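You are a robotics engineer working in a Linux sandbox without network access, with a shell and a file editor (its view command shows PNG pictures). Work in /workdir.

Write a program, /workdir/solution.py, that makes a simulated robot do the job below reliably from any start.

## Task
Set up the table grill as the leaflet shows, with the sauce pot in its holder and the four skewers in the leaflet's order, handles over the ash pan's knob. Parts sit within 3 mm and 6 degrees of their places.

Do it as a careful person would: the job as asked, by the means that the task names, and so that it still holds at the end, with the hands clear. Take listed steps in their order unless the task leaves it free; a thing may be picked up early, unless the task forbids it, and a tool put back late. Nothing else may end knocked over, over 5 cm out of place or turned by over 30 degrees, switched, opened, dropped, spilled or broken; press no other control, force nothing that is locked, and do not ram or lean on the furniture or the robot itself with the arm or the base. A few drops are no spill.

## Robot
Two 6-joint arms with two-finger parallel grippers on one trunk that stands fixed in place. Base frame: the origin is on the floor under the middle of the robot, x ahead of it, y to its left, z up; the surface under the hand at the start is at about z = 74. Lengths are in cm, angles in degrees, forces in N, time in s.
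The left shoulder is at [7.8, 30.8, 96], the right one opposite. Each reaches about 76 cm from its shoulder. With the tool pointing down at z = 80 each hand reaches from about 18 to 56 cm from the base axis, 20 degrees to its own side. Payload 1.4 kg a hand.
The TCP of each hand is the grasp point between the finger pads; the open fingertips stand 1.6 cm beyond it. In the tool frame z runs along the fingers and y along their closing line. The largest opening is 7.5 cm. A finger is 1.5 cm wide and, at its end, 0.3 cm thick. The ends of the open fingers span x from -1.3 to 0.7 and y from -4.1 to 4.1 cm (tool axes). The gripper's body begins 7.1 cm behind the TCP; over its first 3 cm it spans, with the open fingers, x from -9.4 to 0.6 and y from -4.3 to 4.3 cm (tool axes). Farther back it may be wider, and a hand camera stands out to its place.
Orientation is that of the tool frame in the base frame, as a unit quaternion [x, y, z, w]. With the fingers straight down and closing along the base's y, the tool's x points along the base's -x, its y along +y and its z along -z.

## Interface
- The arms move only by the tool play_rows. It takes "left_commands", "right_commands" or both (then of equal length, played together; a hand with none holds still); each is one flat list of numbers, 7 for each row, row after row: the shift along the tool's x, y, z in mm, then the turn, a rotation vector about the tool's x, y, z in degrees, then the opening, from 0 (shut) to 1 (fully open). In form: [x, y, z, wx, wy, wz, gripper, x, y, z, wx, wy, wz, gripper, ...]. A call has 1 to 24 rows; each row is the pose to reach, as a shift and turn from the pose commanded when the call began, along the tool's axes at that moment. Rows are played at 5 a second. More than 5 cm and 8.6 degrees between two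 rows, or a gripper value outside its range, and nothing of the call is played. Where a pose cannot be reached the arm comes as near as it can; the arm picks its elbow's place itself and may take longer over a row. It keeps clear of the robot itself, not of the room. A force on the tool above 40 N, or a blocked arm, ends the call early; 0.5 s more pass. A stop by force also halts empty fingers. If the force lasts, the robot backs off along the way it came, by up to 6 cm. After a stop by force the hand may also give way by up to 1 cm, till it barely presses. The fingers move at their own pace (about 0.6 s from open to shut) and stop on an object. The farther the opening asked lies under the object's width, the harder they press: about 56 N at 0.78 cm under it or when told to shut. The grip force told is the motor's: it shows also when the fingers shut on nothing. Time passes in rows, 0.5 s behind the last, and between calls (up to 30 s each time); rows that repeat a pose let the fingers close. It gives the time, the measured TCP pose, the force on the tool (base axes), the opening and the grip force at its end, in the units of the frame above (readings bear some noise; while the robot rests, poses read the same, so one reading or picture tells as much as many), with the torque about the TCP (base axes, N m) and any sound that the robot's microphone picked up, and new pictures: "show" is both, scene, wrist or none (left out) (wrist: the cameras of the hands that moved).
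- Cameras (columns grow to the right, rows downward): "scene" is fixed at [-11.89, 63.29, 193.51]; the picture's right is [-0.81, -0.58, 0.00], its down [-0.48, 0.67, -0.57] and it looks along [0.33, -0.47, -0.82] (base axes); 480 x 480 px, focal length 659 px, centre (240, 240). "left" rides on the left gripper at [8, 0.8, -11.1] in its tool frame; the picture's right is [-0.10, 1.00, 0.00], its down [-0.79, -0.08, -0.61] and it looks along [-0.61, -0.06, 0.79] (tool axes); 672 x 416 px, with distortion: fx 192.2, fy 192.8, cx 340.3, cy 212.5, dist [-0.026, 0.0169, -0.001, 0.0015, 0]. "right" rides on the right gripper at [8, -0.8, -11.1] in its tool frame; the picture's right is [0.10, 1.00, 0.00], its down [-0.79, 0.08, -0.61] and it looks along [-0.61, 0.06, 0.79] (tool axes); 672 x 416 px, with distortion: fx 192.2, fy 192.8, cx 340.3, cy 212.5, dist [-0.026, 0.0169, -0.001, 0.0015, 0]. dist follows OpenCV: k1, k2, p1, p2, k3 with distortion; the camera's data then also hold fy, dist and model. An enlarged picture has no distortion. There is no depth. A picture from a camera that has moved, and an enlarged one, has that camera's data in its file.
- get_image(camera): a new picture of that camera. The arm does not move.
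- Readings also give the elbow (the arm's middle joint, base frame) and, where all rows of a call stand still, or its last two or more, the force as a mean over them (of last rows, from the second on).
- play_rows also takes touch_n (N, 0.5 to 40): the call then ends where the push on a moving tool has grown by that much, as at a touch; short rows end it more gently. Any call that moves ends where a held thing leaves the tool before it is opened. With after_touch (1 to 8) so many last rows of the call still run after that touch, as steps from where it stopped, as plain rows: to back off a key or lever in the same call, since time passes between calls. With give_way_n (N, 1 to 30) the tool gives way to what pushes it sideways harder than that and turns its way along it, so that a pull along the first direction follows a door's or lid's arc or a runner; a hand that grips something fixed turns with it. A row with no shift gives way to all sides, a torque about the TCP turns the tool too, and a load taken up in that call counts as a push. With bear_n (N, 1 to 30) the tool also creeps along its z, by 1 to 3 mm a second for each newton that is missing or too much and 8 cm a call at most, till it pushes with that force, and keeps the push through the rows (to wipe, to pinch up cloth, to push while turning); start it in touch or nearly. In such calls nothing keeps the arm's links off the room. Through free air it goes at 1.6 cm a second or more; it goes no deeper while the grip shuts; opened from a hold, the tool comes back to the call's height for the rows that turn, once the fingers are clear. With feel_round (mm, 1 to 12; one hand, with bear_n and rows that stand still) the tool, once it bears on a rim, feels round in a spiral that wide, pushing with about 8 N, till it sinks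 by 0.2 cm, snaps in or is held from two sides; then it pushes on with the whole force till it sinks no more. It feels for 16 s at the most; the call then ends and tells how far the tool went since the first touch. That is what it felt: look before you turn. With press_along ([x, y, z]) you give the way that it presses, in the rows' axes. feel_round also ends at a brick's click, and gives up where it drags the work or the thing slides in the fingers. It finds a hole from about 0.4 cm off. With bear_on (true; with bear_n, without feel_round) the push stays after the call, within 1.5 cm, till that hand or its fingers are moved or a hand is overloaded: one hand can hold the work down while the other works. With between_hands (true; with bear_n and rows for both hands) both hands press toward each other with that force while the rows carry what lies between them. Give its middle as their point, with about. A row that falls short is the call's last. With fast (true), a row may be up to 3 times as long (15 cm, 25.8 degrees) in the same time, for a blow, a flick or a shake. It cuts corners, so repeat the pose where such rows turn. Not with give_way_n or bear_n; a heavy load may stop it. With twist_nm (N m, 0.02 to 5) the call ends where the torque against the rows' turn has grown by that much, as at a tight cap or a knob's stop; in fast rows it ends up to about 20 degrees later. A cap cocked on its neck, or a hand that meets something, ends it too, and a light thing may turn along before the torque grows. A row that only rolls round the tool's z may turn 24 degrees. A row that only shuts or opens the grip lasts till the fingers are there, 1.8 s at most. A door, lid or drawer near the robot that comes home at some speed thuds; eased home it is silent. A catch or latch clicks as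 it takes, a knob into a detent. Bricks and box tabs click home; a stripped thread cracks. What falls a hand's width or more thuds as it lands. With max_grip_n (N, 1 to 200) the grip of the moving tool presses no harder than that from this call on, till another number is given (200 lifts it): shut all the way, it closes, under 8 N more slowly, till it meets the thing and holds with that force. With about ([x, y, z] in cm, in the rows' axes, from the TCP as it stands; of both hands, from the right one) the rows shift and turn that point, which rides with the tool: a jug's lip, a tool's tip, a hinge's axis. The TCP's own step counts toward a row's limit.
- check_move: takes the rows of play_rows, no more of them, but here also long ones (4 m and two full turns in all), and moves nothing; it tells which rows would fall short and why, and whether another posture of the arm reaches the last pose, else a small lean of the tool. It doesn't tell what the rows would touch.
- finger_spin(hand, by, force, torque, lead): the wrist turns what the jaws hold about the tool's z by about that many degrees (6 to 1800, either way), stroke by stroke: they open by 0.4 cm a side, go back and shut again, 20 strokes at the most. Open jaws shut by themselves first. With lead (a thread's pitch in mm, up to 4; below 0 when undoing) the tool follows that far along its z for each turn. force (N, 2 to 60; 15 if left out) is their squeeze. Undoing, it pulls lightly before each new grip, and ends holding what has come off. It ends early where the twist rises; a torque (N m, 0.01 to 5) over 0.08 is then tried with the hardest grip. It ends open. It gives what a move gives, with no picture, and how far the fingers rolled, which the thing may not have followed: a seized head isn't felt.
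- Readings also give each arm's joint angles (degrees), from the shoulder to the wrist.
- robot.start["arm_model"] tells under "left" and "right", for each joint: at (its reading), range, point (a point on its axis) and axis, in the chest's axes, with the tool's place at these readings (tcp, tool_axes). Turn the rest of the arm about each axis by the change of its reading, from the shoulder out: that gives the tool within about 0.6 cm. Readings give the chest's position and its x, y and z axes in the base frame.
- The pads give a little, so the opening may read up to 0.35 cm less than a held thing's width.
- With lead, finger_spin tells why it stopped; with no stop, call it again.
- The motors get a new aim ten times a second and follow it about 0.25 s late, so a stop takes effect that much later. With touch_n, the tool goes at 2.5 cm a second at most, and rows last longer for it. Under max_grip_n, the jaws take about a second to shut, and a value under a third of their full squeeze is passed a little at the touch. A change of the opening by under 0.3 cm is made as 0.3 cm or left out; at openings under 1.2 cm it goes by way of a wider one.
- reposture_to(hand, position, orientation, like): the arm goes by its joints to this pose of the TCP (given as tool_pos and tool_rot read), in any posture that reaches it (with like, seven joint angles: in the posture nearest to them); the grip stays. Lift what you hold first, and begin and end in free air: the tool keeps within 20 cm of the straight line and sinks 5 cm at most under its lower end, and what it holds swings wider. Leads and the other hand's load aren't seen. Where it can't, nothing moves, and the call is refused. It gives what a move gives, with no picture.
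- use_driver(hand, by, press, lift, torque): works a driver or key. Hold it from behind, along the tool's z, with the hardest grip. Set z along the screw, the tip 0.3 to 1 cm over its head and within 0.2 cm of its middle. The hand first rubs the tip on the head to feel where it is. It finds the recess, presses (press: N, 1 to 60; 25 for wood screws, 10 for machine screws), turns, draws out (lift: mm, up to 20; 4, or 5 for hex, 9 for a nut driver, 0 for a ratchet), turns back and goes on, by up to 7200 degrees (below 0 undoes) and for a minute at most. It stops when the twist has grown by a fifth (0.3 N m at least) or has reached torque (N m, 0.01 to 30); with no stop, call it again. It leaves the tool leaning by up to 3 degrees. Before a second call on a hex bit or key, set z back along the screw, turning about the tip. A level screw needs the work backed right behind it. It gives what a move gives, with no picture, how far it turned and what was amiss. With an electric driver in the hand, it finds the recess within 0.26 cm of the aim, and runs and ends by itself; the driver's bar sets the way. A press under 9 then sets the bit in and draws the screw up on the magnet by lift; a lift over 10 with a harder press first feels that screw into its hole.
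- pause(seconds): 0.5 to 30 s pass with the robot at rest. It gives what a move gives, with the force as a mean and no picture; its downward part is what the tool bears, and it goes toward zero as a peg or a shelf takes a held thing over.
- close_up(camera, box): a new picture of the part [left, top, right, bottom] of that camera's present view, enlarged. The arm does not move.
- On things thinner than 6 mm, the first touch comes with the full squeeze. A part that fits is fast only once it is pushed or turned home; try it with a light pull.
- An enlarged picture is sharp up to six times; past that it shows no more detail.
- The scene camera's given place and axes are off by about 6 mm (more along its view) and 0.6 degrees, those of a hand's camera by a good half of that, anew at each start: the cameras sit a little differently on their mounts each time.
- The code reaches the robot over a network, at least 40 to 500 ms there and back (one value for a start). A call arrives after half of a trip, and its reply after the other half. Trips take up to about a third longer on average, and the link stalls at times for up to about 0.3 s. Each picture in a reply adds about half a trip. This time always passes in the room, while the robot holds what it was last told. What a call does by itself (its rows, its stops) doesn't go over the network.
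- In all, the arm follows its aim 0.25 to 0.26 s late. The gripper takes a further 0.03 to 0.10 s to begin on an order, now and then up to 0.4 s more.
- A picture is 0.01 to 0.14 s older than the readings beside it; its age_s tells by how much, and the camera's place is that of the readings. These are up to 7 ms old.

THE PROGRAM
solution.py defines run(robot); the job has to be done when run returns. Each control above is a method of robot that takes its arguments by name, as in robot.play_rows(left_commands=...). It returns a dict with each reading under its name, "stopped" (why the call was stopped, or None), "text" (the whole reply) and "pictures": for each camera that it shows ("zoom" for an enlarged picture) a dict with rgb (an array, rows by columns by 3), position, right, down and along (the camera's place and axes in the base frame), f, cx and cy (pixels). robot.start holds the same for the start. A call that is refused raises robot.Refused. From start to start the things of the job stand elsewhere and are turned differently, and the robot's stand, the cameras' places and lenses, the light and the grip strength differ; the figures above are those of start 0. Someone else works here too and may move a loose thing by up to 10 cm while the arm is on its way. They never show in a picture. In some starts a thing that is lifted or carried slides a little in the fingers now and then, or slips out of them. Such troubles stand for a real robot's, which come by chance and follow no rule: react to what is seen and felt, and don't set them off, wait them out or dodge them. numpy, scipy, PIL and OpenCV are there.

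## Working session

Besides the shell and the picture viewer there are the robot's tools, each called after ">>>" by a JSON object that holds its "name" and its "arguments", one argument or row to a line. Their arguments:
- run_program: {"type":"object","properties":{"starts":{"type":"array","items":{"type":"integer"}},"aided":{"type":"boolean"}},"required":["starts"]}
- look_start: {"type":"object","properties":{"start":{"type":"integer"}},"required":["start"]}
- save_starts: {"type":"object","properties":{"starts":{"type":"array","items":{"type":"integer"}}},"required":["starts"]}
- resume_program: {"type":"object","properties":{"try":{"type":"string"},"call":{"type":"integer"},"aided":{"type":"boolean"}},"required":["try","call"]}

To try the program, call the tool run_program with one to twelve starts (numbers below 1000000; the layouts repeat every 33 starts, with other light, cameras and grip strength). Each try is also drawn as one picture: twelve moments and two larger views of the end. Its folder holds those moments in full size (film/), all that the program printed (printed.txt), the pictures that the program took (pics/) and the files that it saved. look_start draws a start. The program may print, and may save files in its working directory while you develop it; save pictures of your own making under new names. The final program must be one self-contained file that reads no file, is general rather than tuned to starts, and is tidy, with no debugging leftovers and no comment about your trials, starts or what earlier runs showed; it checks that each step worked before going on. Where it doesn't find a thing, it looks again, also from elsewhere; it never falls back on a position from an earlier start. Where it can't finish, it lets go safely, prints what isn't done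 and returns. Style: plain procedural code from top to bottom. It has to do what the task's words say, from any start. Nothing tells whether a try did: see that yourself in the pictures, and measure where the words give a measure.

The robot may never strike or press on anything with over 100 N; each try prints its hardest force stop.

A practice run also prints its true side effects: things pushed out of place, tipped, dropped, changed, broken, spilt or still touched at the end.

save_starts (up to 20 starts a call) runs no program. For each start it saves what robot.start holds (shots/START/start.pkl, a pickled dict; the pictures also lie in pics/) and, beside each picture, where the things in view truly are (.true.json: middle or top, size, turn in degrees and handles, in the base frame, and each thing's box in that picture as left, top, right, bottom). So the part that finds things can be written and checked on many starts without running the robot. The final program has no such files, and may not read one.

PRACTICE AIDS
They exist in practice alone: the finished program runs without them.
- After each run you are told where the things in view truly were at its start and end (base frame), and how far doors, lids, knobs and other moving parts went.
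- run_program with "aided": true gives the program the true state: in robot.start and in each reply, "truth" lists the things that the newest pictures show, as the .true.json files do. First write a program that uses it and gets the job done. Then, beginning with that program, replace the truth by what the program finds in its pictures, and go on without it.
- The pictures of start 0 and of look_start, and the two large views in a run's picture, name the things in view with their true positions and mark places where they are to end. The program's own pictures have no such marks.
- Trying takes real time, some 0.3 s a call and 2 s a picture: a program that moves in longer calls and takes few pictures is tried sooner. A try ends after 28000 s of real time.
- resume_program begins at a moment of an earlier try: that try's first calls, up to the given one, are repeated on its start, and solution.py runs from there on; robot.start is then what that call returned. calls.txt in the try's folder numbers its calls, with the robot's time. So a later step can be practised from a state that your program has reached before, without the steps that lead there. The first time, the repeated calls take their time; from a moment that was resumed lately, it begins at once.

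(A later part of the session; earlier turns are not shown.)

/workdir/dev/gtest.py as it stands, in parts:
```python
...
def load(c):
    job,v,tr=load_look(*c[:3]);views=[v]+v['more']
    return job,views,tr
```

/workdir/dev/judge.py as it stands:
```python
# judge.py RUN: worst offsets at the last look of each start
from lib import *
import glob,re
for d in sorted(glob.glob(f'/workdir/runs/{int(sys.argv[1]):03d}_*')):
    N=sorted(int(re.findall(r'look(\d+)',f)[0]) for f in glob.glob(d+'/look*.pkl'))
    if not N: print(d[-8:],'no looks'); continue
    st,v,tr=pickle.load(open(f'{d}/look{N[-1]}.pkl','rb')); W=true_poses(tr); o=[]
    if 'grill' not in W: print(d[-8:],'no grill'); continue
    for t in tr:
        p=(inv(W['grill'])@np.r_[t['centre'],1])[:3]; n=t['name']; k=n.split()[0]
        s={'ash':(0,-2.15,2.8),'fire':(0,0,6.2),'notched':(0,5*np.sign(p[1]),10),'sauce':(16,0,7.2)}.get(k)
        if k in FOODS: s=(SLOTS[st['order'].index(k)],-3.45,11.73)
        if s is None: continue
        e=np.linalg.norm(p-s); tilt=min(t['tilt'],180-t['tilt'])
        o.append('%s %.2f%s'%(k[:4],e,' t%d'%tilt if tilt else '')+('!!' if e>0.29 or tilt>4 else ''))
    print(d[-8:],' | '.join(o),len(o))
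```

```bash
cd /workdir/dev && cat > /tmp/d2.py <<'EOF'
import pickle,collections,glob,sys
for f in sorted(glob.glob('/tmp/moved_*.pkl')):
    R=pickle.load(open(f,'rb'));print(f)
    for m in sorted({r[1] for r in R}): print('  ',m,dict(collections.Counter(r[2] for r in R if r[1]==m)))
EOF
./py /tmp/d2.py
```

```text
/tmp/moved_a.pkl
   ash pan {'refound': 21, 'SEEN WRONG': 3, 'refound wrong': 1, 'seen ok': 1}
   grate {'SEEN WRONG': 18, 'seen ok': 1, 'refound': 1, 'refound wrong': 5}
   maize {'refound': 2, 'SEEN WRONG': 1}
   pot {'seen ok': 2, 'refound': 22, 'refound wrong': 1, 'lost': 1}
   rail stand {'SEEN WRONG': 16, 'refound': 2, 'refound wrong': 3, 'lost': 4, 'seen ok': 1}
   skewer rest {'refound': 13, 'lost': 5, 'seen ok': 3, 'refound wrong': 2}
/tmp/moved_b.pkl
   ash pan {'refound': 25, 'seen ok': 1}
   grate {'SEEN WRONG': 7, 'refound': 14, 'seen ok': 1, 'refound wrong': 3}
   maize {'refound': 3}
   pot {'seen ok': 2, 'refound': 23, 'lost': 1}
   rail stand {'SEEN WRONG': 16, 'refound': 2, 'refound wrong': 3, 'lost': 4, 'seen ok': 1}
   skewer rest {'refound': 13, 'lost': 5, 'seen ok': 3, 'refound wrong': 2}
/tmp/moved_s.pkl
   ash pan {'seen ok': 26}
   grate {'seen ok': 25}
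   maize {'seen ok': 3}
   pot {'seen ok': 26}
   rail stand {'seen ok': 26}
   skewer rest {'seen ok': 23}
```

>>> {"name": "run_program", "arguments": {
  "starts": [312,313,314,315,316,317,318,319,320,321,322,323],
  "aided": true
}}

```text
start 312: the program ran to its end; ended at 1387 s after 605 calls; force stops 0; side effects: none; picture: runs/042_start312/film.png
truly, at the start (base frame, cm): table grill middle [40.0, -8.0, 78.6], turned -90.0 degrees; ash pan middle [32.2, 21.5, 75.4], turned -82.0 degrees; fire grate middle [56.7, 26.6, 75.6], turned 180.0 degrees; notched rail middle [42.5, 41.6, 77.4], turned 0.0 degrees; notched rail middle [42.5, 37.2, 77.4], turned 0.0 degrees; sausage skewer middle [35.9, -45.1, 77.3], turned -116.0 degrees; maize skewer middle [51.7, -9.8, 75.4], turned -10.0 degrees; pepper skewer middle [33.8, -49.4, 77.3], turned -116.0 degrees; cheese skewer middle [38.0, -40.8, 77.3], turned -116.0 degrees; sauce pot middle [26.6, -2.0, 76.2], turned 32.0 degrees; skewer rest middle [40.0, -44.5, 76.3], turned -116.0 degrees; rail stand middle [42.5, 39.4, 75.0], turned -90.0 degrees
truly, at the end (base frame, cm): table grill middle [45.6, -4.7, 78.6], turned -73.0 degrees; ash pan middle [42.5, -2.2, 76.8], turned -73.0 degrees; fire grate middle [44.7, -1.8, 80.2], turned 107.0 degrees; notched rail middle [39.9, -3.3, 84.0], turned -73.0 degrees; notched rail middle [49.5, -0.4, 84.0], turned -73.0 degrees; sausage skewer middle [39.3, 4.1, 85.7], turned -73.0 degrees; maize skewer middle [40.6, -0.6, 85.7], turned -72.0 degrees; pepper skewer middle [42.2, -5.1, 85.7], turned -73.0 degrees; cheese skewer middle [43.4, -9.8, 85.7], turned -72.0 degrees; sauce pot middle [49.5, -17.1, 81.2], turned -41.0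 degrees; skewer rest middle [40.0, -44.5, 76.3], turned -116.0 degrees; rail stand middle [41.9, 39.3, 75.0], turned -90.0 degrees; leaflet middle [69.2, -28.9, 87.3], turned -85.0 degrees
Setback: the maize cannot be brought to its place
The grill is set up.

start 313: the program ran to its end; ended at 1412 s after 580 calls; force stops 0; side effects: none; picture: runs/042_start313/film.png
truly, at the start (base frame, cm): table grill middle [48.4, -13.4, 78.6], turned -62.0 degrees; ash pan middle [37.6, 13.5, 75.4], turned 1.0 degrees; fire grate middle [58.5, 16.8, 75.6], turned -94.0 degrees; notched rail middle [41.4, 36.3, 77.4], turned 0.0 degrees; notched rail middle [41.4, 31.9, 77.4], turned 0.0 degrees; sausage skewer middle [36.8, -46.0, 77.3], turned -99.0 degrees; maize skewer middle [38.3, -36.5, 77.3], turned -99.0 degrees; pepper skewer middle [36.1, -50.7, 77.3], turned -99.0 degrees; cheese skewer middle [37.5, -41.2, 77.3], turned -99.0 degrees; sauce pot middle [30.0, -9.4, 76.2], turned 118.0 degrees; rail stand middle [41.4, 34.1, 75.0], turned -90.0 degrees; skewer rest middle [40.6, -44.1, 76.3], turned -99.0 degrees
truly, at the end (base frame, cm): table grill middle [48.4, -13.4, 78.6], turned -62.0 degrees; ash pan middle [45.1, -11.8, 76.8], turned -62.0 degrees; fire grate middle [46.8, -10.6, 80.2], turned 118.0 degrees; notched rail middle [51.4, -8.3, 84.0], turned -62.0 degrees; notched rail middle [42.6, -13.0, 84.0], turned -62.0 degrees; sausage skewer middle [40.5, -6.0, 85.7], turned -62.0 degrees; maize skewer middle [42.8, -10.2, 85.7], turned -62.0 degrees; pepper skewer middle [44.9, -14.4, 85.7], turned -62.0 degrees; cheese skewer middle [47.3, -18.6, 85.7], turned -62.0 degrees; sauce pot middle [54.6, -24.8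, 81.2], turned -77.0 degrees; rail stand middle [41.0, 34.1, 75.0], turned -90.0 degrees; skewer rest middle [40.6, -44.1, 76.3], turned -99.0 degrees
The grill is set up.

start 314: the program ran to its end; ended at 1501 s after 691 calls; force stops 0; side effects: none; picture: runs/042_start314/film.png
truly, at the start (base frame, cm): table grill middle [52.6, -1.9, 78.6], turned -179.0 degrees; ash pan middle [38.8, 17.5, 75.4], turned 1.0 degrees; fire grate middle [62.7, 24.1, 75.6], turned 3.0 degrees; notched rail middle [46.6, 42.7, 77.4], turned 13.0 degrees; notched rail middle [47.6, 38.4, 77.4], turned 13.0 degrees; sausage skewer middle [40.6, -39.9, 77.3], turned -90.0 degrees; maize skewer middle [55.6, -22.0, 75.4], turned -85.0 degrees; pepper skewer middle [40.6, -44.7, 77.3], turned -90.0 degrees; cheese skewer middle [40.6, -35.1, 77.3], turned -90.0 degrees; sauce pot middle [39.7, -19.7, 76.2], turned -114.0 degrees; skewer rest middle [44.0, -37.5, 76.3], turned -90.0 degrees; rail stand middle [47.1, 40.6, 75.0], turned -77.0 degrees
truly, at the end (base frame, cm): table grill middle [45.8, -0.6, 78.6], turned -59.0 degrees; ash pan middle [42.4, 0.9, 76.8], turned -59.0 degrees; fire grate middle [44.2, 1.9, 80.2], turned -59.0 degrees; notched rail middle [40.0, -0.6, 84.0], turned -59.0 degrees; notched rail middle [49.2, 32.2, 74.4], turned 9.0 degrees; sausage skewer middle [40.6, -39.9, 77.3], turned -90.0 degrees; maize skewer middle [55.6, -22.0, 75.4], turned -85.0 degrees; pepper skewer middle [40.6, -44.7, 77.3], turned -90.0 degrees; cheese skewer middle [40.6, -35.1, 77.3], turned -90.0 degrees; sauce pot middle [52.6, -11.7, 81.2], turned -34.0 degrees; skewer rest middle [44.0, -37.5, 76.3], turned -90.0 degrees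; rail stand middle [47.0, 40.6, 75.0], turned -77.0 degrees
Setback: the first rail has slipped out of the fingers
Setback: the first rail is not seen where it was
Setback: the first rail is not seen where it was
Setback: the first rail is not seen where it was
Setback: the first rail is not seen where it was
Setback: the first rail is not seen where it was
Setback: the first rail is not seen where it was
Setback: the first rail is not seen where it was
Setback: the first rail is not seen where it was
Setback: the first rail is not seen where it was
Setback: the first rail is not seen where it was
Setback: the first rail is not seen where it was
Setback: the first rail is not seen where it was
Setback: the first rail is not seen where it was
Setback: the first rail is not seen where it was
Setback: the first rail is not seen where it was
Setback: the first rail is not seen where it was
Setback: the first rail is not seen where it was
Not in place: first rail, sausage, maize, pepper, cheese

start 315: the program ran to its end; ended at 1408 s after 576 calls; force stops 0; side effects: none; picture: runs/042_start315/film.png
truly, at the start (base frame, cm): table grill middle [52.4, -13.2, 78.6], turned -106.0 degrees; ash pan middle [35.3, 16.6, 75.4], turned 167.0 degrees; fire grate middle [53.5, 16.0, 75.6], turned -90.0 degrees; notched rail middle [44.1, 34.7, 77.4], turned 2.0 degrees; notched rail middle [44.3, 30.3, 77.4], turned 2.0 degrees; sausage skewer middle [42.5, -47.6, 77.3], turned -79.0 degrees; maize skewer middle [40.6, -38.2, 77.3], turned -79.0 degrees; pepper skewer middle [43.4, -52.3, 77.3], turned -79.0 degrees; cheese skewer middle [41.5, -42.9, 77.3], turned -79.0 degrees; sauce pot middle [30.7, -6.7, 76.2], turned -133.0 degrees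; rail stand middle [44.2, 32.5, 75.0], turned -88.0 degrees; skewer rest middle [45.4, -44.6, 76.3], turned -79.0 degrees
truly, at the end (base frame, cm): table grill middle [50.1, -16.3, 78.6], turned -63.0 degrees; ash pan middle [46.8, -14.7, 76.8], turned -63.0 degrees; fire grate middle [48.6, -13.6, 80.2], turned 117.0 degrees; notched rail middle [44.3, -15.9, 84.0], turned -63.0 degrees; notched rail middle [53.2, -11.4, 84.0], turned -63.0 degrees; sausage skewer middle [42.4, -8.7, 85.7], turned -63.0 degrees; maize skewer middle [44.5, -13.0, 85.7], turned -63.0 degrees; pepper skewer middle [46.6, -17.4, 85.7], turned -63.0 degrees; cheese skewer middle [49.0, -21.5, 85.7], turned -63.0 degrees; sauce pot middle [56.0, -27.9, 81.2], turned 149.0 degrees; rail stand middle [43.4, 32.5, 75.0], turned -88.0 degrees; skewer rest middle [45.4, -44.6, 76.3], turned -79.0 degrees
Setback: the cheese has slipped out of the fingers
The grill is set up.

start 316: the program ran to its end; ended at 1415 s after 603 calls; force stops 0; side effects: none; picture: runs/042_start316/film.png
truly, at the start (base frame, cm): table grill middle [48.9, 4.7, 78.6], turned 2.0 degrees; ash pan middle [40.8, 22.2, 75.4], turned 5.0 degrees; fire grate middle [64.1, 27.3, 75.6], turned -16.0 degrees; notched rail middle [48.1, 51.1, 77.4], turned -17.0 degrees; notched rail middle [46.7, 46.9, 77.4], turned -17.0 degrees; sausage skewer middle [50.2, -22.2, 77.3], turned -98.0 degrees; maize skewer middle [51.6, -12.7, 77.3], turned -98.0 degrees; pepper skewer middle [49.6, -27.0, 77.3], turned -98.0 degrees; cheese skewer middle [50.9, -17.4, 77.3], turned -98.0 degrees; sauce pot middle [34.1, -10.0, 76.2], turned -155.0 degrees; rail stand middle [47.4, 49.0,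 75.0], turned -107.0 degrees; skewer rest middle [54.0, -20.3, 76.3], turned -98.0 degrees
truly, at the end (base frame, cm): table grill middle [42.9, 10.9, 78.6], turned -58.0 degrees; ash pan middle [39.5, 12.2, 76.8], turned -58.0 degrees; fire grate middle [41.3, 13.4, 80.2], turned -58.0 degrees; notched rail middle [37.1, 10.9, 84.0], turned -58.0 degrees; notched rail middle [45.5, 16.1, 84.0], turned -59.0 degrees; sausage skewer middle [34.6, 17.8, 85.7], turned -58.0 degrees; maize skewer middle [37.1, 13.7, 85.7], turned -59.0 degrees; pepper skewer middle [39.7, 9.7, 85.7], turned -59.0 degrees; cheese skewer middle [42.1, 5.5, 85.7], turned -59.0 degrees; sauce pot middle [49.8, -0.1, 81.2], turned -101.0 degrees; rail stand middle [47.3, 49.1, 75.0], turned -107.0 degrees
Setback: the ash pan is not seen where it was
The grill is set up.

start 317: the program ran to its end; ended at 1197 s after 547 calls; force stops 0; side effects: none; picture: runs/042_start317/film.png
truly, at the start (base frame, cm): table grill middle [46.9, -33.2, 78.6], turned -80.0 degrees; ash pan middle [38.9, -3.9, 75.4], turned 91.0 degrees; fire grate middle [59.1, -4.1, 75.6], turned -97.0 degrees; notched rail middle [55.1, 16.1, 77.4], turned 6.0 degrees; notched rail middle [55.6, 11.8, 77.4], turned 6.0 degrees; sausage skewer middle [34.1, -66.8, 77.3], turned -85.0 degrees; maize skewer middle [33.3, -57.3, 77.3], turned -85.0 degrees; pepper skewer middle [34.6, -71.6, 77.3], turned -85.0 degrees; cheese skewer middle [33.7, -62.1, 77.3], turned -85.0 degrees; sauce pot middle [30.8, -42.1, 76.2], turned 153.0 degrees; rail stand middle [55.3, 14.0, 75.0], turned -84.0 degrees; skewer rest middle [37.4, -64.1, 76.3], turned -85.0 degrees
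truly, at the end (base frame, cm): table grill middle [43.3, -20.1, 78.6], turned -60.0 degrees; ash pan middle [40.0, -18.7, 76.8], turned -60.0 degrees; fire grate middle [41.7, -17.5, 80.2], turned -60.0 degrees; notched rail middle [46.1, -15.0, 84.0], turned -60.0 degrees; notched rail middle [37.5, -20.0, 84.0], turned -60.0 degrees; sausage skewer middle [35.1, -13.0, 85.7], turned -60.0 degrees; maize skewer middle [37.6, -17.1, 85.7], turned -60.0 degrees; pepper skewer middle [40.0, -21.3, 85.7], turned -60.0 degrees; cheese skewer middle [42.3, -25.5, 85.7], turned -60.0 degrees; sauce pot middle [50.0, -31.3, 81.2], turned -116.0 degrees; skewer rest middle [37.4, -64.1, 76.3], turned -85.0 degrees
Setback: the grate is not seen where it was
Setback: the grate is not seen where it was
The grill is set up.

start 318: the program ran to its end; ended at 1458 s after 669 calls; force stops 0; side effects: none; picture: runs/042_start318/film.png
truly, at the start (base frame, cm): table grill middle [46.8, -17.1, 78.6], turned -106.0 degrees; ash pan middle [47.7, 9.8, 75.4], turned -90.0 degrees; fire grate middle [67.1, 1.9, 75.6], turned 103.0 degrees; notched rail middle [49.0, 29.9, 77.4], turned 20.0 degrees; notched rail middle [50.5, 25.8, 77.4], turned 20.0 degrees; sausage skewer middle [47.3, -51.8, 77.3], turned -85.0 degrees; maize skewer middle [46.5, -42.2, 77.3], turned -85.0 degrees; pepper skewer middle [47.8, -56.6, 77.3], turned -85.0 degrees; cheese skewer middle [46.9, -47.0, 77.3], turned -85.0 degrees; sauce pot middle [51.6, -67.7, 76.2], turned 150.0 degrees; rail stand middle [49.8, 27.9, 75.0], turned -70.0 degrees; skewer rest middle [50.6, -49.1, 76.3], turned -85.0 degrees
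truly, at the end (base frame, cm): table grill middle [48.1, -20.6, 78.6], turned -69.0 degrees; ash pan middle [45.0, -18.5, 76.8], turned -69.0 degrees; fire grate middle [47.1, -17.7, 80.2], turned -69.0 degrees; notched rail middle [42.4, -19.6, 84.0], turned -69.0 degrees; notched rail middle [51.7, -15.9, 84.0], turned -69.0 degrees; sausage skewer middle [41.1, -12.2, 85.7], turned -69.0 degrees; maize skewer middle [43.0, -16.7, 85.7], turned -69.0 degrees; pepper skewer middle [44.7, -21.2, 85.7], turned -69.0 degrees; cheese skewer middle [46.3, -25.7, 85.7], turned -69.0 degrees; sauce pot middle [52.9, -32.6, 81.2], turned -136.0 degrees; rail stand middle [48.8, 27.8, 75.0], turned -70.0 degrees; skewer rest middle [50.6, -49.1, 76.3], turned -85.0 degrees
Setback: the ash pan is not seen where it was
The grill is set up.

start 319: the program ran to its end; ended at 1563 s after 659 calls; force stops 0; side effects: none; picture: runs/042_start319/film.png
truly, at the start (base frame, cm): table grill middle [51.3, -23.9, 78.6], turned 167.0 degrees; ash pan middle [40.9, 1.0, 75.4], turned 30.0 degrees; fire grate middle [67.5, -3.9, 75.6], turned 2.0 degrees; notched rail middle [48.0, 20.0, 77.4], turned 0.0 degrees; notched rail middle [48.0, 15.6, 77.4], turned 0.0 degrees; sausage skewer middle [45.5, -60.7, 77.3], turned -90.0 degrees; maize skewer middle [45.5, -51.1, 77.3], turned -90.0 degrees; pepper skewer middle [45.5, -65.5, 77.3], turned -90.0 degrees; cheese skewer middle [45.5, -55.9, 77.3], turned -90.0 degrees; sauce pot middle [55.3, -38.7, 76.2], turned 144.0 degrees; rail stand middle [48.0, 17.8, 75.0], turned -90.0 degrees; skewer rest middle [49.0, -58.3, 76.3], turned -90.0 degrees
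truly, at the end (base frame, cm): table grill middle [44.1, -26.9, 78.6], turned -54.0 degrees; ash pan middle [40.7, -25.8, 76.8], turned -54.0 degrees; fire grate middle [42.4, -24.5, 80.2], turned -54.0 degrees; notched rail middle [46.3, -21.4, 84.0], turned -54.0 degrees; notched rail middle [38.2, -27.3, 84.0], turned -54.0 degrees; sausage skewer middle [35.4, -20.5, 85.7], turned -54.0 degrees; maize skewer middle [38.0, -24.4, 85.7], turned -54.0 degrees; pepper skewer middle [40.9, -28.3, 85.7], turned -54.0 degrees; cheese skewer middle [43.6, -32.1, 85.7], turned 126.0 degrees; sauce pot middle [51.8, -37.3, 81.2], turned 22.0 degrees; skewer rest middle [49.0, -58.3, 76.3], turned -90.0 degrees; rail stand middle [46.9, 18.2, 75.0], turned -90.0 degrees
Setback: the ash pan is not seen where it was
Setback: the cheese has slipped out of the fingers
The grill is set up.

start 320: the program ran to its end; ended at 1340 s after 642 calls; force stops 0; side effects: none; picture: runs/042_start320/film.png
truly, at the start (base frame, cm): table grill middle [42.2, -9.4, 78.6], turned 175.0 degrees; ash pan middle [32.0, 10.6, 75.4], turned -109.0 degrees; fire grate middle [59.7, 13.5, 75.6], turned -38.0 degrees; notched rail middle [43.6, 33.6, 77.4], turned 8.0 degrees; notched rail middle [44.3, 29.2, 77.4], turned 8.0 degrees; sausage skewer middle [30.6, -52.8, 77.3], turned -103.0 degrees; maize skewer middle [31.0, -29.5, 75.4], turned -48.0 degrees; pepper skewer middle [29.5, -57.4, 77.3], turned -103.0 degrees; cheese skewer middle [31.7, -48.1, 77.3], turned -103.0 degrees; sauce pot middle [50.2, -35.9, 76.2], turned -6.0 degrees; rail stand middle [43.9, 31.4, 75.0], turned -82.0 degrees; skewer rest middle [34.5, -51.2, 76.3], turned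 -103.0 degrees; leaflet middle [74.9, -36.6, 87.3], turned -78.0 degrees
truly, at the end (base frame, cm): table grill middle [46.3, -12.2, 78.6], turned -65.0 degrees; ash pan middle [43.0, -10.3, 76.8], turned -65.0 degrees; fire grate middle [45.1, -9.5, 80.2], turned -65.0 degrees; notched rail middle [40.5, -11.5, 84.0], turned -65.0 degrees; notched rail middle [49.6, -7.3, 84.0], turned -65.0 degrees; sausage skewer middle [38.7, -4.4, 85.7], turned -65.0 degrees; maize skewer middle [40.8, -8.7, 85.7], turned 115.0 degrees; pepper skewer middle [42.9, -13.1, 85.7], turned -65.0 degrees; cheese skewer middle [44.8, -17.5, 85.7], turned -65.0 degrees; sauce pot middle [51.9, -24.0, 81.2], turned -42.0 degrees; skewer rest middle [34.5, -51.2, 76.3], turned -103.0 degrees; rail stand middle [43.1, 31.4, 75.0], turned -82.0 degrees
The grill is set up.

start 321: the program ran to its end; ended at 1375 s after 613 calls; force stops 0; side effects: none; picture: runs/042_start321/film.png
truly, at the start (base frame, cm): table grill middle [48.5, 2.2, 78.6], turned 11.0 degrees; ash pan middle [38.8, 24.9, 75.4], turned 108.0 degrees; fire grate middle [62.9, 26.8, 75.6], turned -146.0 degrees; notched rail middle [50.0, 46.2, 77.4], turned -2.0 degrees; notched rail middle [49.9, 41.8, 77.4], turned -2.0 degrees; sausage skewer middle [48.7, -23.0, 77.3], turned -97.0 degrees; maize skewer middle [49.9, -13.5, 77.3], turned -97.0 degrees; pepper skewer middle [48.1, -27.7, 77.3], turned -97.0 degrees; cheese skewer middle [49.3, -18.2, 77.3], turned -97.0 degrees; sauce pot middle [32.9, -14.1, 76.2], turned -120.0 degrees; rail stand middle [49.9, 44.0, 75.0], turned -92.0 degrees; skewer rest middle [52.4, -21.0, 76.3], turned -97.0 degrees
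truly, at the end (base frame, cm): table grill middle [43.5, 8.5, 78.6], turned -50.0 degrees; ash pan middle [39.8, 9.5, 76.8], turned -50.0 degrees; fire grate middle [41.5, 10.9, 80.2], turned 131.0 degrees; notched rail middle [37.7, 7.6, 84.0], turned -50.0 degrees; notched rail middle [45.3, 14.1, 84.0], turned -50.0 degrees; sausage skewer middle [34.3, 14.1, 85.7], turned -50.0 degrees; maize skewer middle [37.4, 10.5, 85.7], turned -50.0 degrees; pepper skewer middle [40.4, 6.8, 85.7], turned -50.0 degrees; cheese skewer middle [43.5, 3.0, 85.7], turned -50.0 degrees; sauce pot middle [52.0, -1.3, 81.2], turned -72.0 degrees; rail stand middle [50.6, 43.5, 75.0], turned -92.0 degrees
Setback: the ash pan has slipped out of the fingers
Setback: the ash pan has slipped out of the fingers
The grill is set up.

start 322: the program ran to its end; ended at 1132 s after 528 calls; force stops 0; side effects: none; picture: runs/042_start322/film.png
truly, at the start (base frame, cm): table grill middle [50.0, -8.0, 78.6], turned -90.0 degrees; ash pan middle [38.1, 23.8, 75.4], turned -90.0 degrees; fire grate middle [63.4, 21.0, 75.6], turned -57.0 degrees; notched rail middle [48.0, 40.0, 77.4], turned 0.0 degrees; notched rail middle [48.0, 35.6, 77.4], turned 0.0 degrees; sausage skewer middle [45.6, -40.7, 77.3], turned -90.0 degrees; maize skewer middle [45.6, -31.1, 77.3], turned -90.0 degrees; pepper skewer middle [45.6, -45.5, 77.3], turned -90.0 degrees; cheese skewer middle [45.6, -35.9, 77.3], turned -90.0 degrees; sauce pot middle [32.7, -14.9, 76.2], turned 158.0 degrees; rail stand middle [48.0, 37.8, 75.0], turned -90.0 degrees; skewer rest middle [49.0, -38.3, 76.3], turned -90.0 degrees
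truly, at the end (base frame, cm): table grill middle [47.1, -5.1, 78.6], turned -71.0 degrees; ash pan middle [44.1, -2.7, 76.8], turned -71.0 degrees; fire grate middle [46.2, -2.1, 80.2], turned -71.0 degrees; notched rail middle [41.5, -3.8, 84.0], turned -71.0 degrees; notched rail middle [51.0, -0.6, 84.0], turned -71.0 degrees; sausage skewer middle [40.6, 3.4, 85.8], turned -72.0 degrees; maize skewer middle [42.2, -1.0, 85.8], turned -72.0 degrees; pepper skewer middle [43.6, -5.6, 85.8], turned -72.0 degrees; cheese skewer middle [45.3, -10.1, 85.8], turned -72.0 degrees; sauce pot middle [51.4, -17.3, 81.2], turned 94.0 degrees; rail stand middle [47.4, 37.8, 75.0], turned -90.0 degrees; skewer rest middle [49.0, -38.3, 76.3], turned -90.0 degrees
The grill is set up.

start 323: the program ran to its end; ended at 1360 s after 618 calls; force stops 0; side effects: none; picture: runs/042_start323/film.png
truly, at the start (base frame, cm): table grill middle [57.2, -24.2, 78.6], turned -90.0 degrees; ash pan middle [51.7, 6.4, 75.4], turned 8.0 degrees; fire grate middle [74.3, 4.9, 75.6], turned 177.0 degrees; notched rail middle [54.1, 24.5, 77.4], turned -7.0 degrees; notched rail middle [53.7, 20.2, 77.4], turned -7.0 degrees; sausage skewer middle [47.0, -59.1, 77.3], turned -110.0 degrees; maize skewer middle [50.2, -50.0, 77.3], turned -110.0 degrees; pepper skewer middle [45.3, -63.6, 77.3], turned -110.0 degrees; cheese skewer middle [48.6, -54.5, 77.3], turned -110.0 degrees; sauce pot middle [43.9, -36.1, 76.2], turned 112.0 degrees; rail stand middle [53.9, 22.4, 75.0], turned -97.0 degrees; skewer rest middle [51.0, -58.0, 76.3], turned -110.0 degrees
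truly, at the end (base frame, cm): table grill middle [49.7, -17.0, 78.6], turned -70.0 degrees; ash pan middle [46.6, -14.9, 76.8], turned -70.0 degrees; fire grate middle [48.6, -14.1, 80.2], turned 110.0 degrees; notched rail middle [44.0, -15.9, 84.0], turned -70.0 degrees; notched rail middle [53.4, -12.4, 84.0], turned -70.0 degrees; sausage skewer middle [42.9, -8.5, 85.7], turned -70.0 degrees; maize skewer middle [44.6, -13.0, 85.7], turned -70.0 degrees; pepper skewer middle [46.2, -17.5, 85.7], turned -70.0 degrees; cheese skewer middle [47.8, -22.1, 85.7], turned -70.0 degrees; sauce pot middle [54.3, -29.1, 81.2], turned 175.0 degrees; rail stand middle [52.7, 22.6, 75.0], turned -97.0 degrees; skewer rest middle [51.0, -58.0, 76.3], turned -110.0 degrees
The grill is set up.
```

```bash
cd /workdir && dev/py judge.py 42 2>&1 | cut -c1-200 | tail -30; cat dev/tr.sh; grep -n "slipped" -B14 -A22 runs/042_start314/trace.txt | cut -c1-220 | head -70
```

```text
start312 ash 0.26 | fire 0.02 | notc 0.06 | notc 0.08 | saus 0.03 | maiz 0.15 | pepp 0.10 | chee 0.17 | sauc 0.11 9
start313 ash 0.09 | fire 0.20 | notc 0.06 | notc 0.07 | saus 0.06 | maiz 0.03 | pepp 0.16 | chee 0.09 | sauc 0.13 9
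start314 ash 0.02 | fire 0.12 | notc 0.07 | notc 29.24 t90!! | saus 47.17!! | maiz 30.65 t1!! | pepp 43.74!! | chee 30.67!! | sauc 0.13 9
start315 ash 0.14 | fire 0.12 | notc 0.06 | notc 0.09 | saus 0.05 | maiz 0.06 | pepp 0.18 | chee 0.11 | sauc 0.06 9
start316 ash 0.15 | fire 0.09 | notc 0.08 | notc 0.04 t1 | saus 0.07 | maiz 0.03 | pepp 0.11 | chee 0.10 | sauc 0.04 9
start317 ash 0.19 | fire 0.09 | notc 0.04 | notc 0.07 | saus 0.11 | maiz 0.03 | pepp 0.05 | chee 0.12 | sauc 0.23 9
start318 ash 0.02 | fire 0.11 | notc 0.08 | notc 0.07 | saus 0.13 | maiz 0.09 | pepp 0.07 | chee 0.07 | sauc 0.18 9
start319 ash 0.17 | fire 0.11 | notc 0.11 | notc 0.09 | saus 0.18 | maiz 0.16 | pepp 0.11 | chee 0.24 | sauc 0.12 9
start320 ash 0.08 | fire 0.11 | notc 0.05 | notc 0.06 | saus 0.15 | maiz 0.08 | pepp 0.04 | chee 0.15 | sauc 0.14 9
start321 ash 0.10 | fire 0.07 | notc 0.02 | notc 0.09 | saus 0.06 | maiz 0.07 | pepp 0.05 | chee 0.11 | sauc 0.21 9
start322 ash 0.22 | fire 0.15 | notc 0.13 | notc 0.17 t2 | saus 0.14 | maiz 0.17 | pepp 0.08 | chee 0.14 | sauc 0.09 9
start323 ash 0.05 | fire 0.07 | notc 0.07 | notc 0.05 | saus 0.08 | maiz 0.07 | pepp 0.08 | chee 0.09 | sauc 0.18 9
#!/bin/bash
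# tr.sh RUN START [from to]: compact trace;  with a 5th arg: full
f=/workdir/runs/$(printf %03d $1)_start$2/trace.txt
awk -v a=${3:-0} -v b=${4:-99999} '{c=substr($1,2)+0; if(c>=a&&c<=b)print}' $f | if [ -n "$5" ]; then grep -v "  reach" | cut -c1-${W:-230}; else grep -E "STATE|bring|done|TROUBLE|closed|SOUND|TEXT|plan|SLID|pull|inspected" | cut -c1-170; fi
182-[237 534 718] STATE grate
183-[237 534 718] STATE first rail
184-[237 534 718] bring first rail 0.43 left 13 True
185-[242 546 728]   register 0 0.79 [-0.05 -0.21  0.    0.29 -1.28  0.74]
186-[242 546 729] look 38 l corr 0.37 1.3 *first 0.72/2234 
187-[243 552 733]   reach [0.14 0.48] [ 0.13 -0.05  0.46]
188-[245 552 734] look 39 l corr 0.04 0.1 *first 0.74/2342 
189-[245 552 734] home first rail None 3.60 [0.2  0.51]
190-[246 557 738]   reach [0.18 0.03] [-0.17 -0.03  0.02]
191-[247 560 740]   reach [0.08 0.26] [ 0.04 -0.07  0.26]
192-[249 560 742] look 40 l corr 0.02 0.2 *first 0.77/2538 
193-[249 560 742] home first rail None 0 [0.06 0.27]
194-[250 562 745] closed first rail 0.28 [ 0.09  0.03  0.24  0.11 -0.21  0.03]
195-[253 569 758] TEXT ['stopped in row 10 (left hand): the held thing left the tool; the commanded pose is now the measured one']
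196:[253 572 758] TROUBLE the first rail has slipped out of the fingers 
197-[255 578 763] STATE first rail
198-[260 585 771]   register 0 0.85 [-0.08  0.1  -0.06  0.11  0.88 -0.61]
199-[260 585 771]   locate first rail share 0.64 colour 0.50 length 1333 [47.83 37.57 74.31] 11
200-[260 585 771]   locate first rail share 0.36 colour 0.50 length 2042 [40.41 -0.12 80.83] -60
201-[260 585 771]   locate first rail share 0.46 colour 0.50 length 1009 [49.28  5.17 80.94] -57
202-[260 585 772] STATE first rail
203-[260 585 772] bring first rail 0.80 left 14 True
204-[264 596 781]   register 3 0.69 [ 0.19 -0.21  0.09  0.21 -0.99  0.37]
205-[264 596 782] look 41 l corr 0.35 1.1 *first 0.50/2306 
206-[265 601 785]   reach [0.26 0.11] [-0.21  0.12 -0.09]
207-[267 601 787]   register 3 0.67 [-0.15 -0.08 -0.31 -0.45 -0.08 -0.07]
208-[267 601 787] look 42 l corr 0.13 0.1 *first 0.24/2393 
209-[267 601 787]   locate first rail share 0.53 colour 0.50 length 1957 [48.4  37.68 74.42] 14
210-[267 601 787]   locate first rail share 0.00 colour 0.50 length 0 [40.5  -0.59 80.96] -59
211-[267 601 787]   locate first rail share 0.00 colour 0.50 length 0 [49.06  4.59 80.95] -59
212-[267 601 787] TROUBLE the first rail is not seen where it was 
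213-[269 608 793] STATE first rail
214-[274 616 801]   register 0 0.78 [ 0.13  0.17  0.05  0.66  0.59 -0.75]
215-[274 616 801]   locate first rail share 0.48 colour 0.50 length 2033 [48.41 37.74 74.42] 13
216-[274 616 801]   locate first rail share 0.51 colour 0.50 length 381 [40.79 -0.08 80.96] -59
217-[274 616 801]   locate first rail share 0.56 colour 0.50 length 1425 [49.67  4.79 80.95] -58
218-[274 616 801] STATE first rail
```

View /workdir/runs/042_start314/film.png

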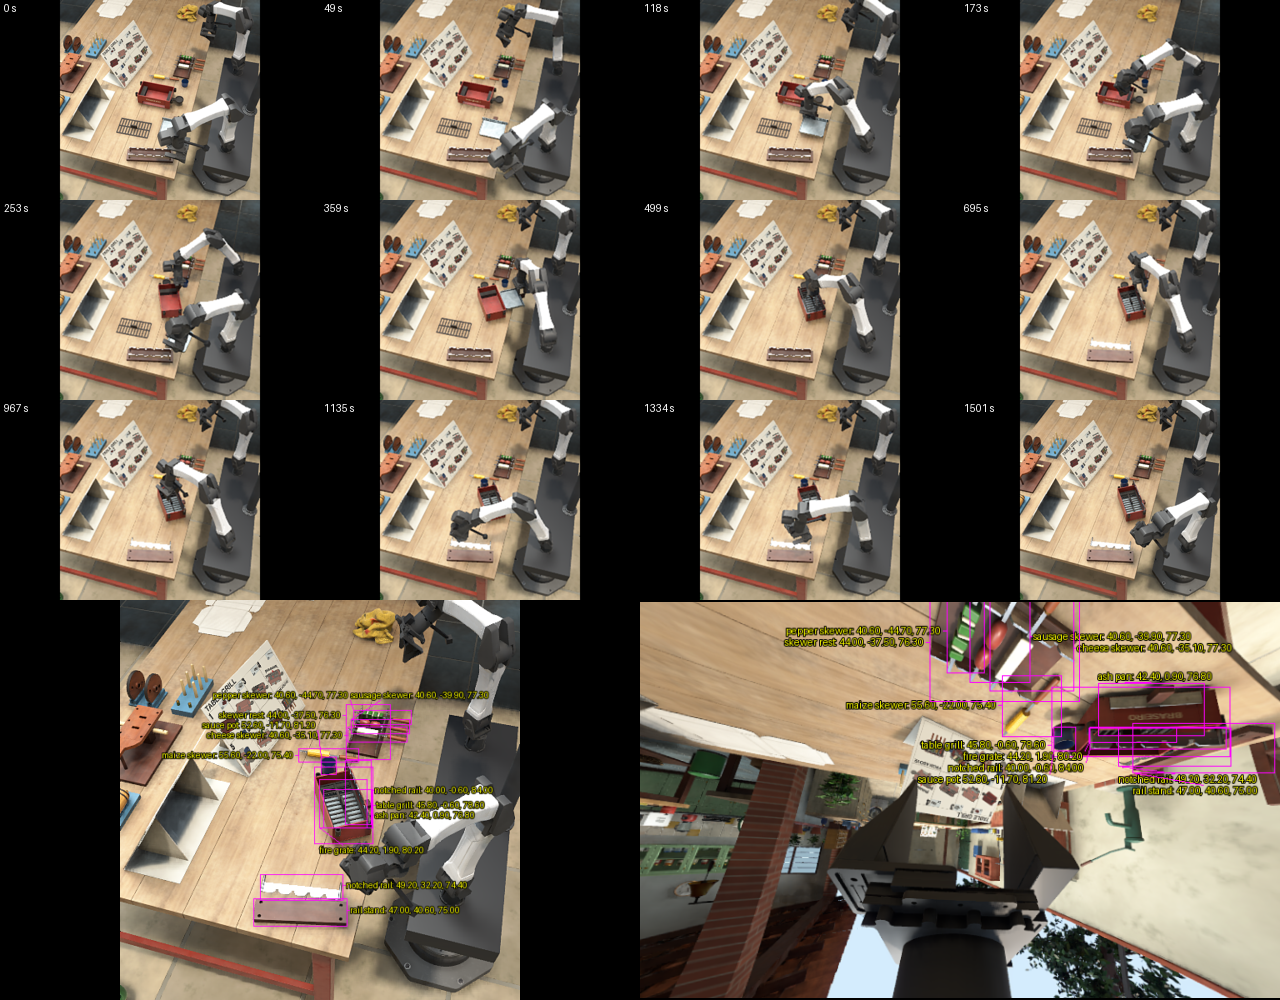

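```bash
cd /workdir && for r in 030 031 032 033 034 035 036 037 038 039 040 042; do n=$(ls -d runs/${r}_start* 2>/dev/null | wc -l); echo "$r n=$n $(cat runs/${r}_start*/printed.txt 2>/dev/null | grep -E 'slipped' | sed 's/Setback: the //;s/ has slipped.*//' | sort | uniq -c | tr '\n' ';' | tr -s ' ')"; done; grep -lE "rail has slipped|pot has slipped" runs/0[234]*/printed.txt runs/0[234]*/trace.txt | xargs -n1 dirname | sort -u | while read d; do echo "$d: $(grep -hE 'slipped' $d/printed.txt | sed 's/Setback: the //;s/ has slipped.*//' | tr '\n' ',') -> $(tail -1 $d/printed.txt | cut -c1-70)"; done; ls -la --time-style=full-iso runs/042_start312/film.png runs/042_start323/film.png runs/042_start312/solution.py runs/042_start312/pics/000_left.png
```

```text
030 n=10 
031 n=8 
032 n=12 
033 n=12 
034 n=12 
035 n=12 
036 n=12  1 grate;
037 n=12  1 grate; 1 sausage; 1 second rail;
038 n=12  1 ash pan;
039 n=12  1 ash pan; 1 maize; 1 pepper; 1 second rail;
040 n=2 
042 n=12  2 ash pan; 2 cheese; 1 first rail;
runs/037_start241: second rail, -> Not in place: second rail, pot, sausage, maize, pepper, cheese
runs/039_start310: second rail,pepper, -> The grill is set up.
runs/042_start314: first rail, -> Not in place: first rail, sausage, maize, pepper, cheese
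-rw-r--r-- 1 agent agent 1453074 1970-01-01 00:00:00.000000000 +0000 runs/042_start312/film.png
-rw-r--r-- 1 agent agent  431563 1970-01-01 00:00:00.000000000 +0000 runs/042_start312/pics/000_left.png
-rw-r--r-- 1 agent agent  130334 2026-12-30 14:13:45.874905876 +0000 runs/042_start312/solution.py
-rw-r--r-- 1 agent agent 1422822 1970-01-01 00:00:00.000000000 +0000 runs/042_start323/film.png
```

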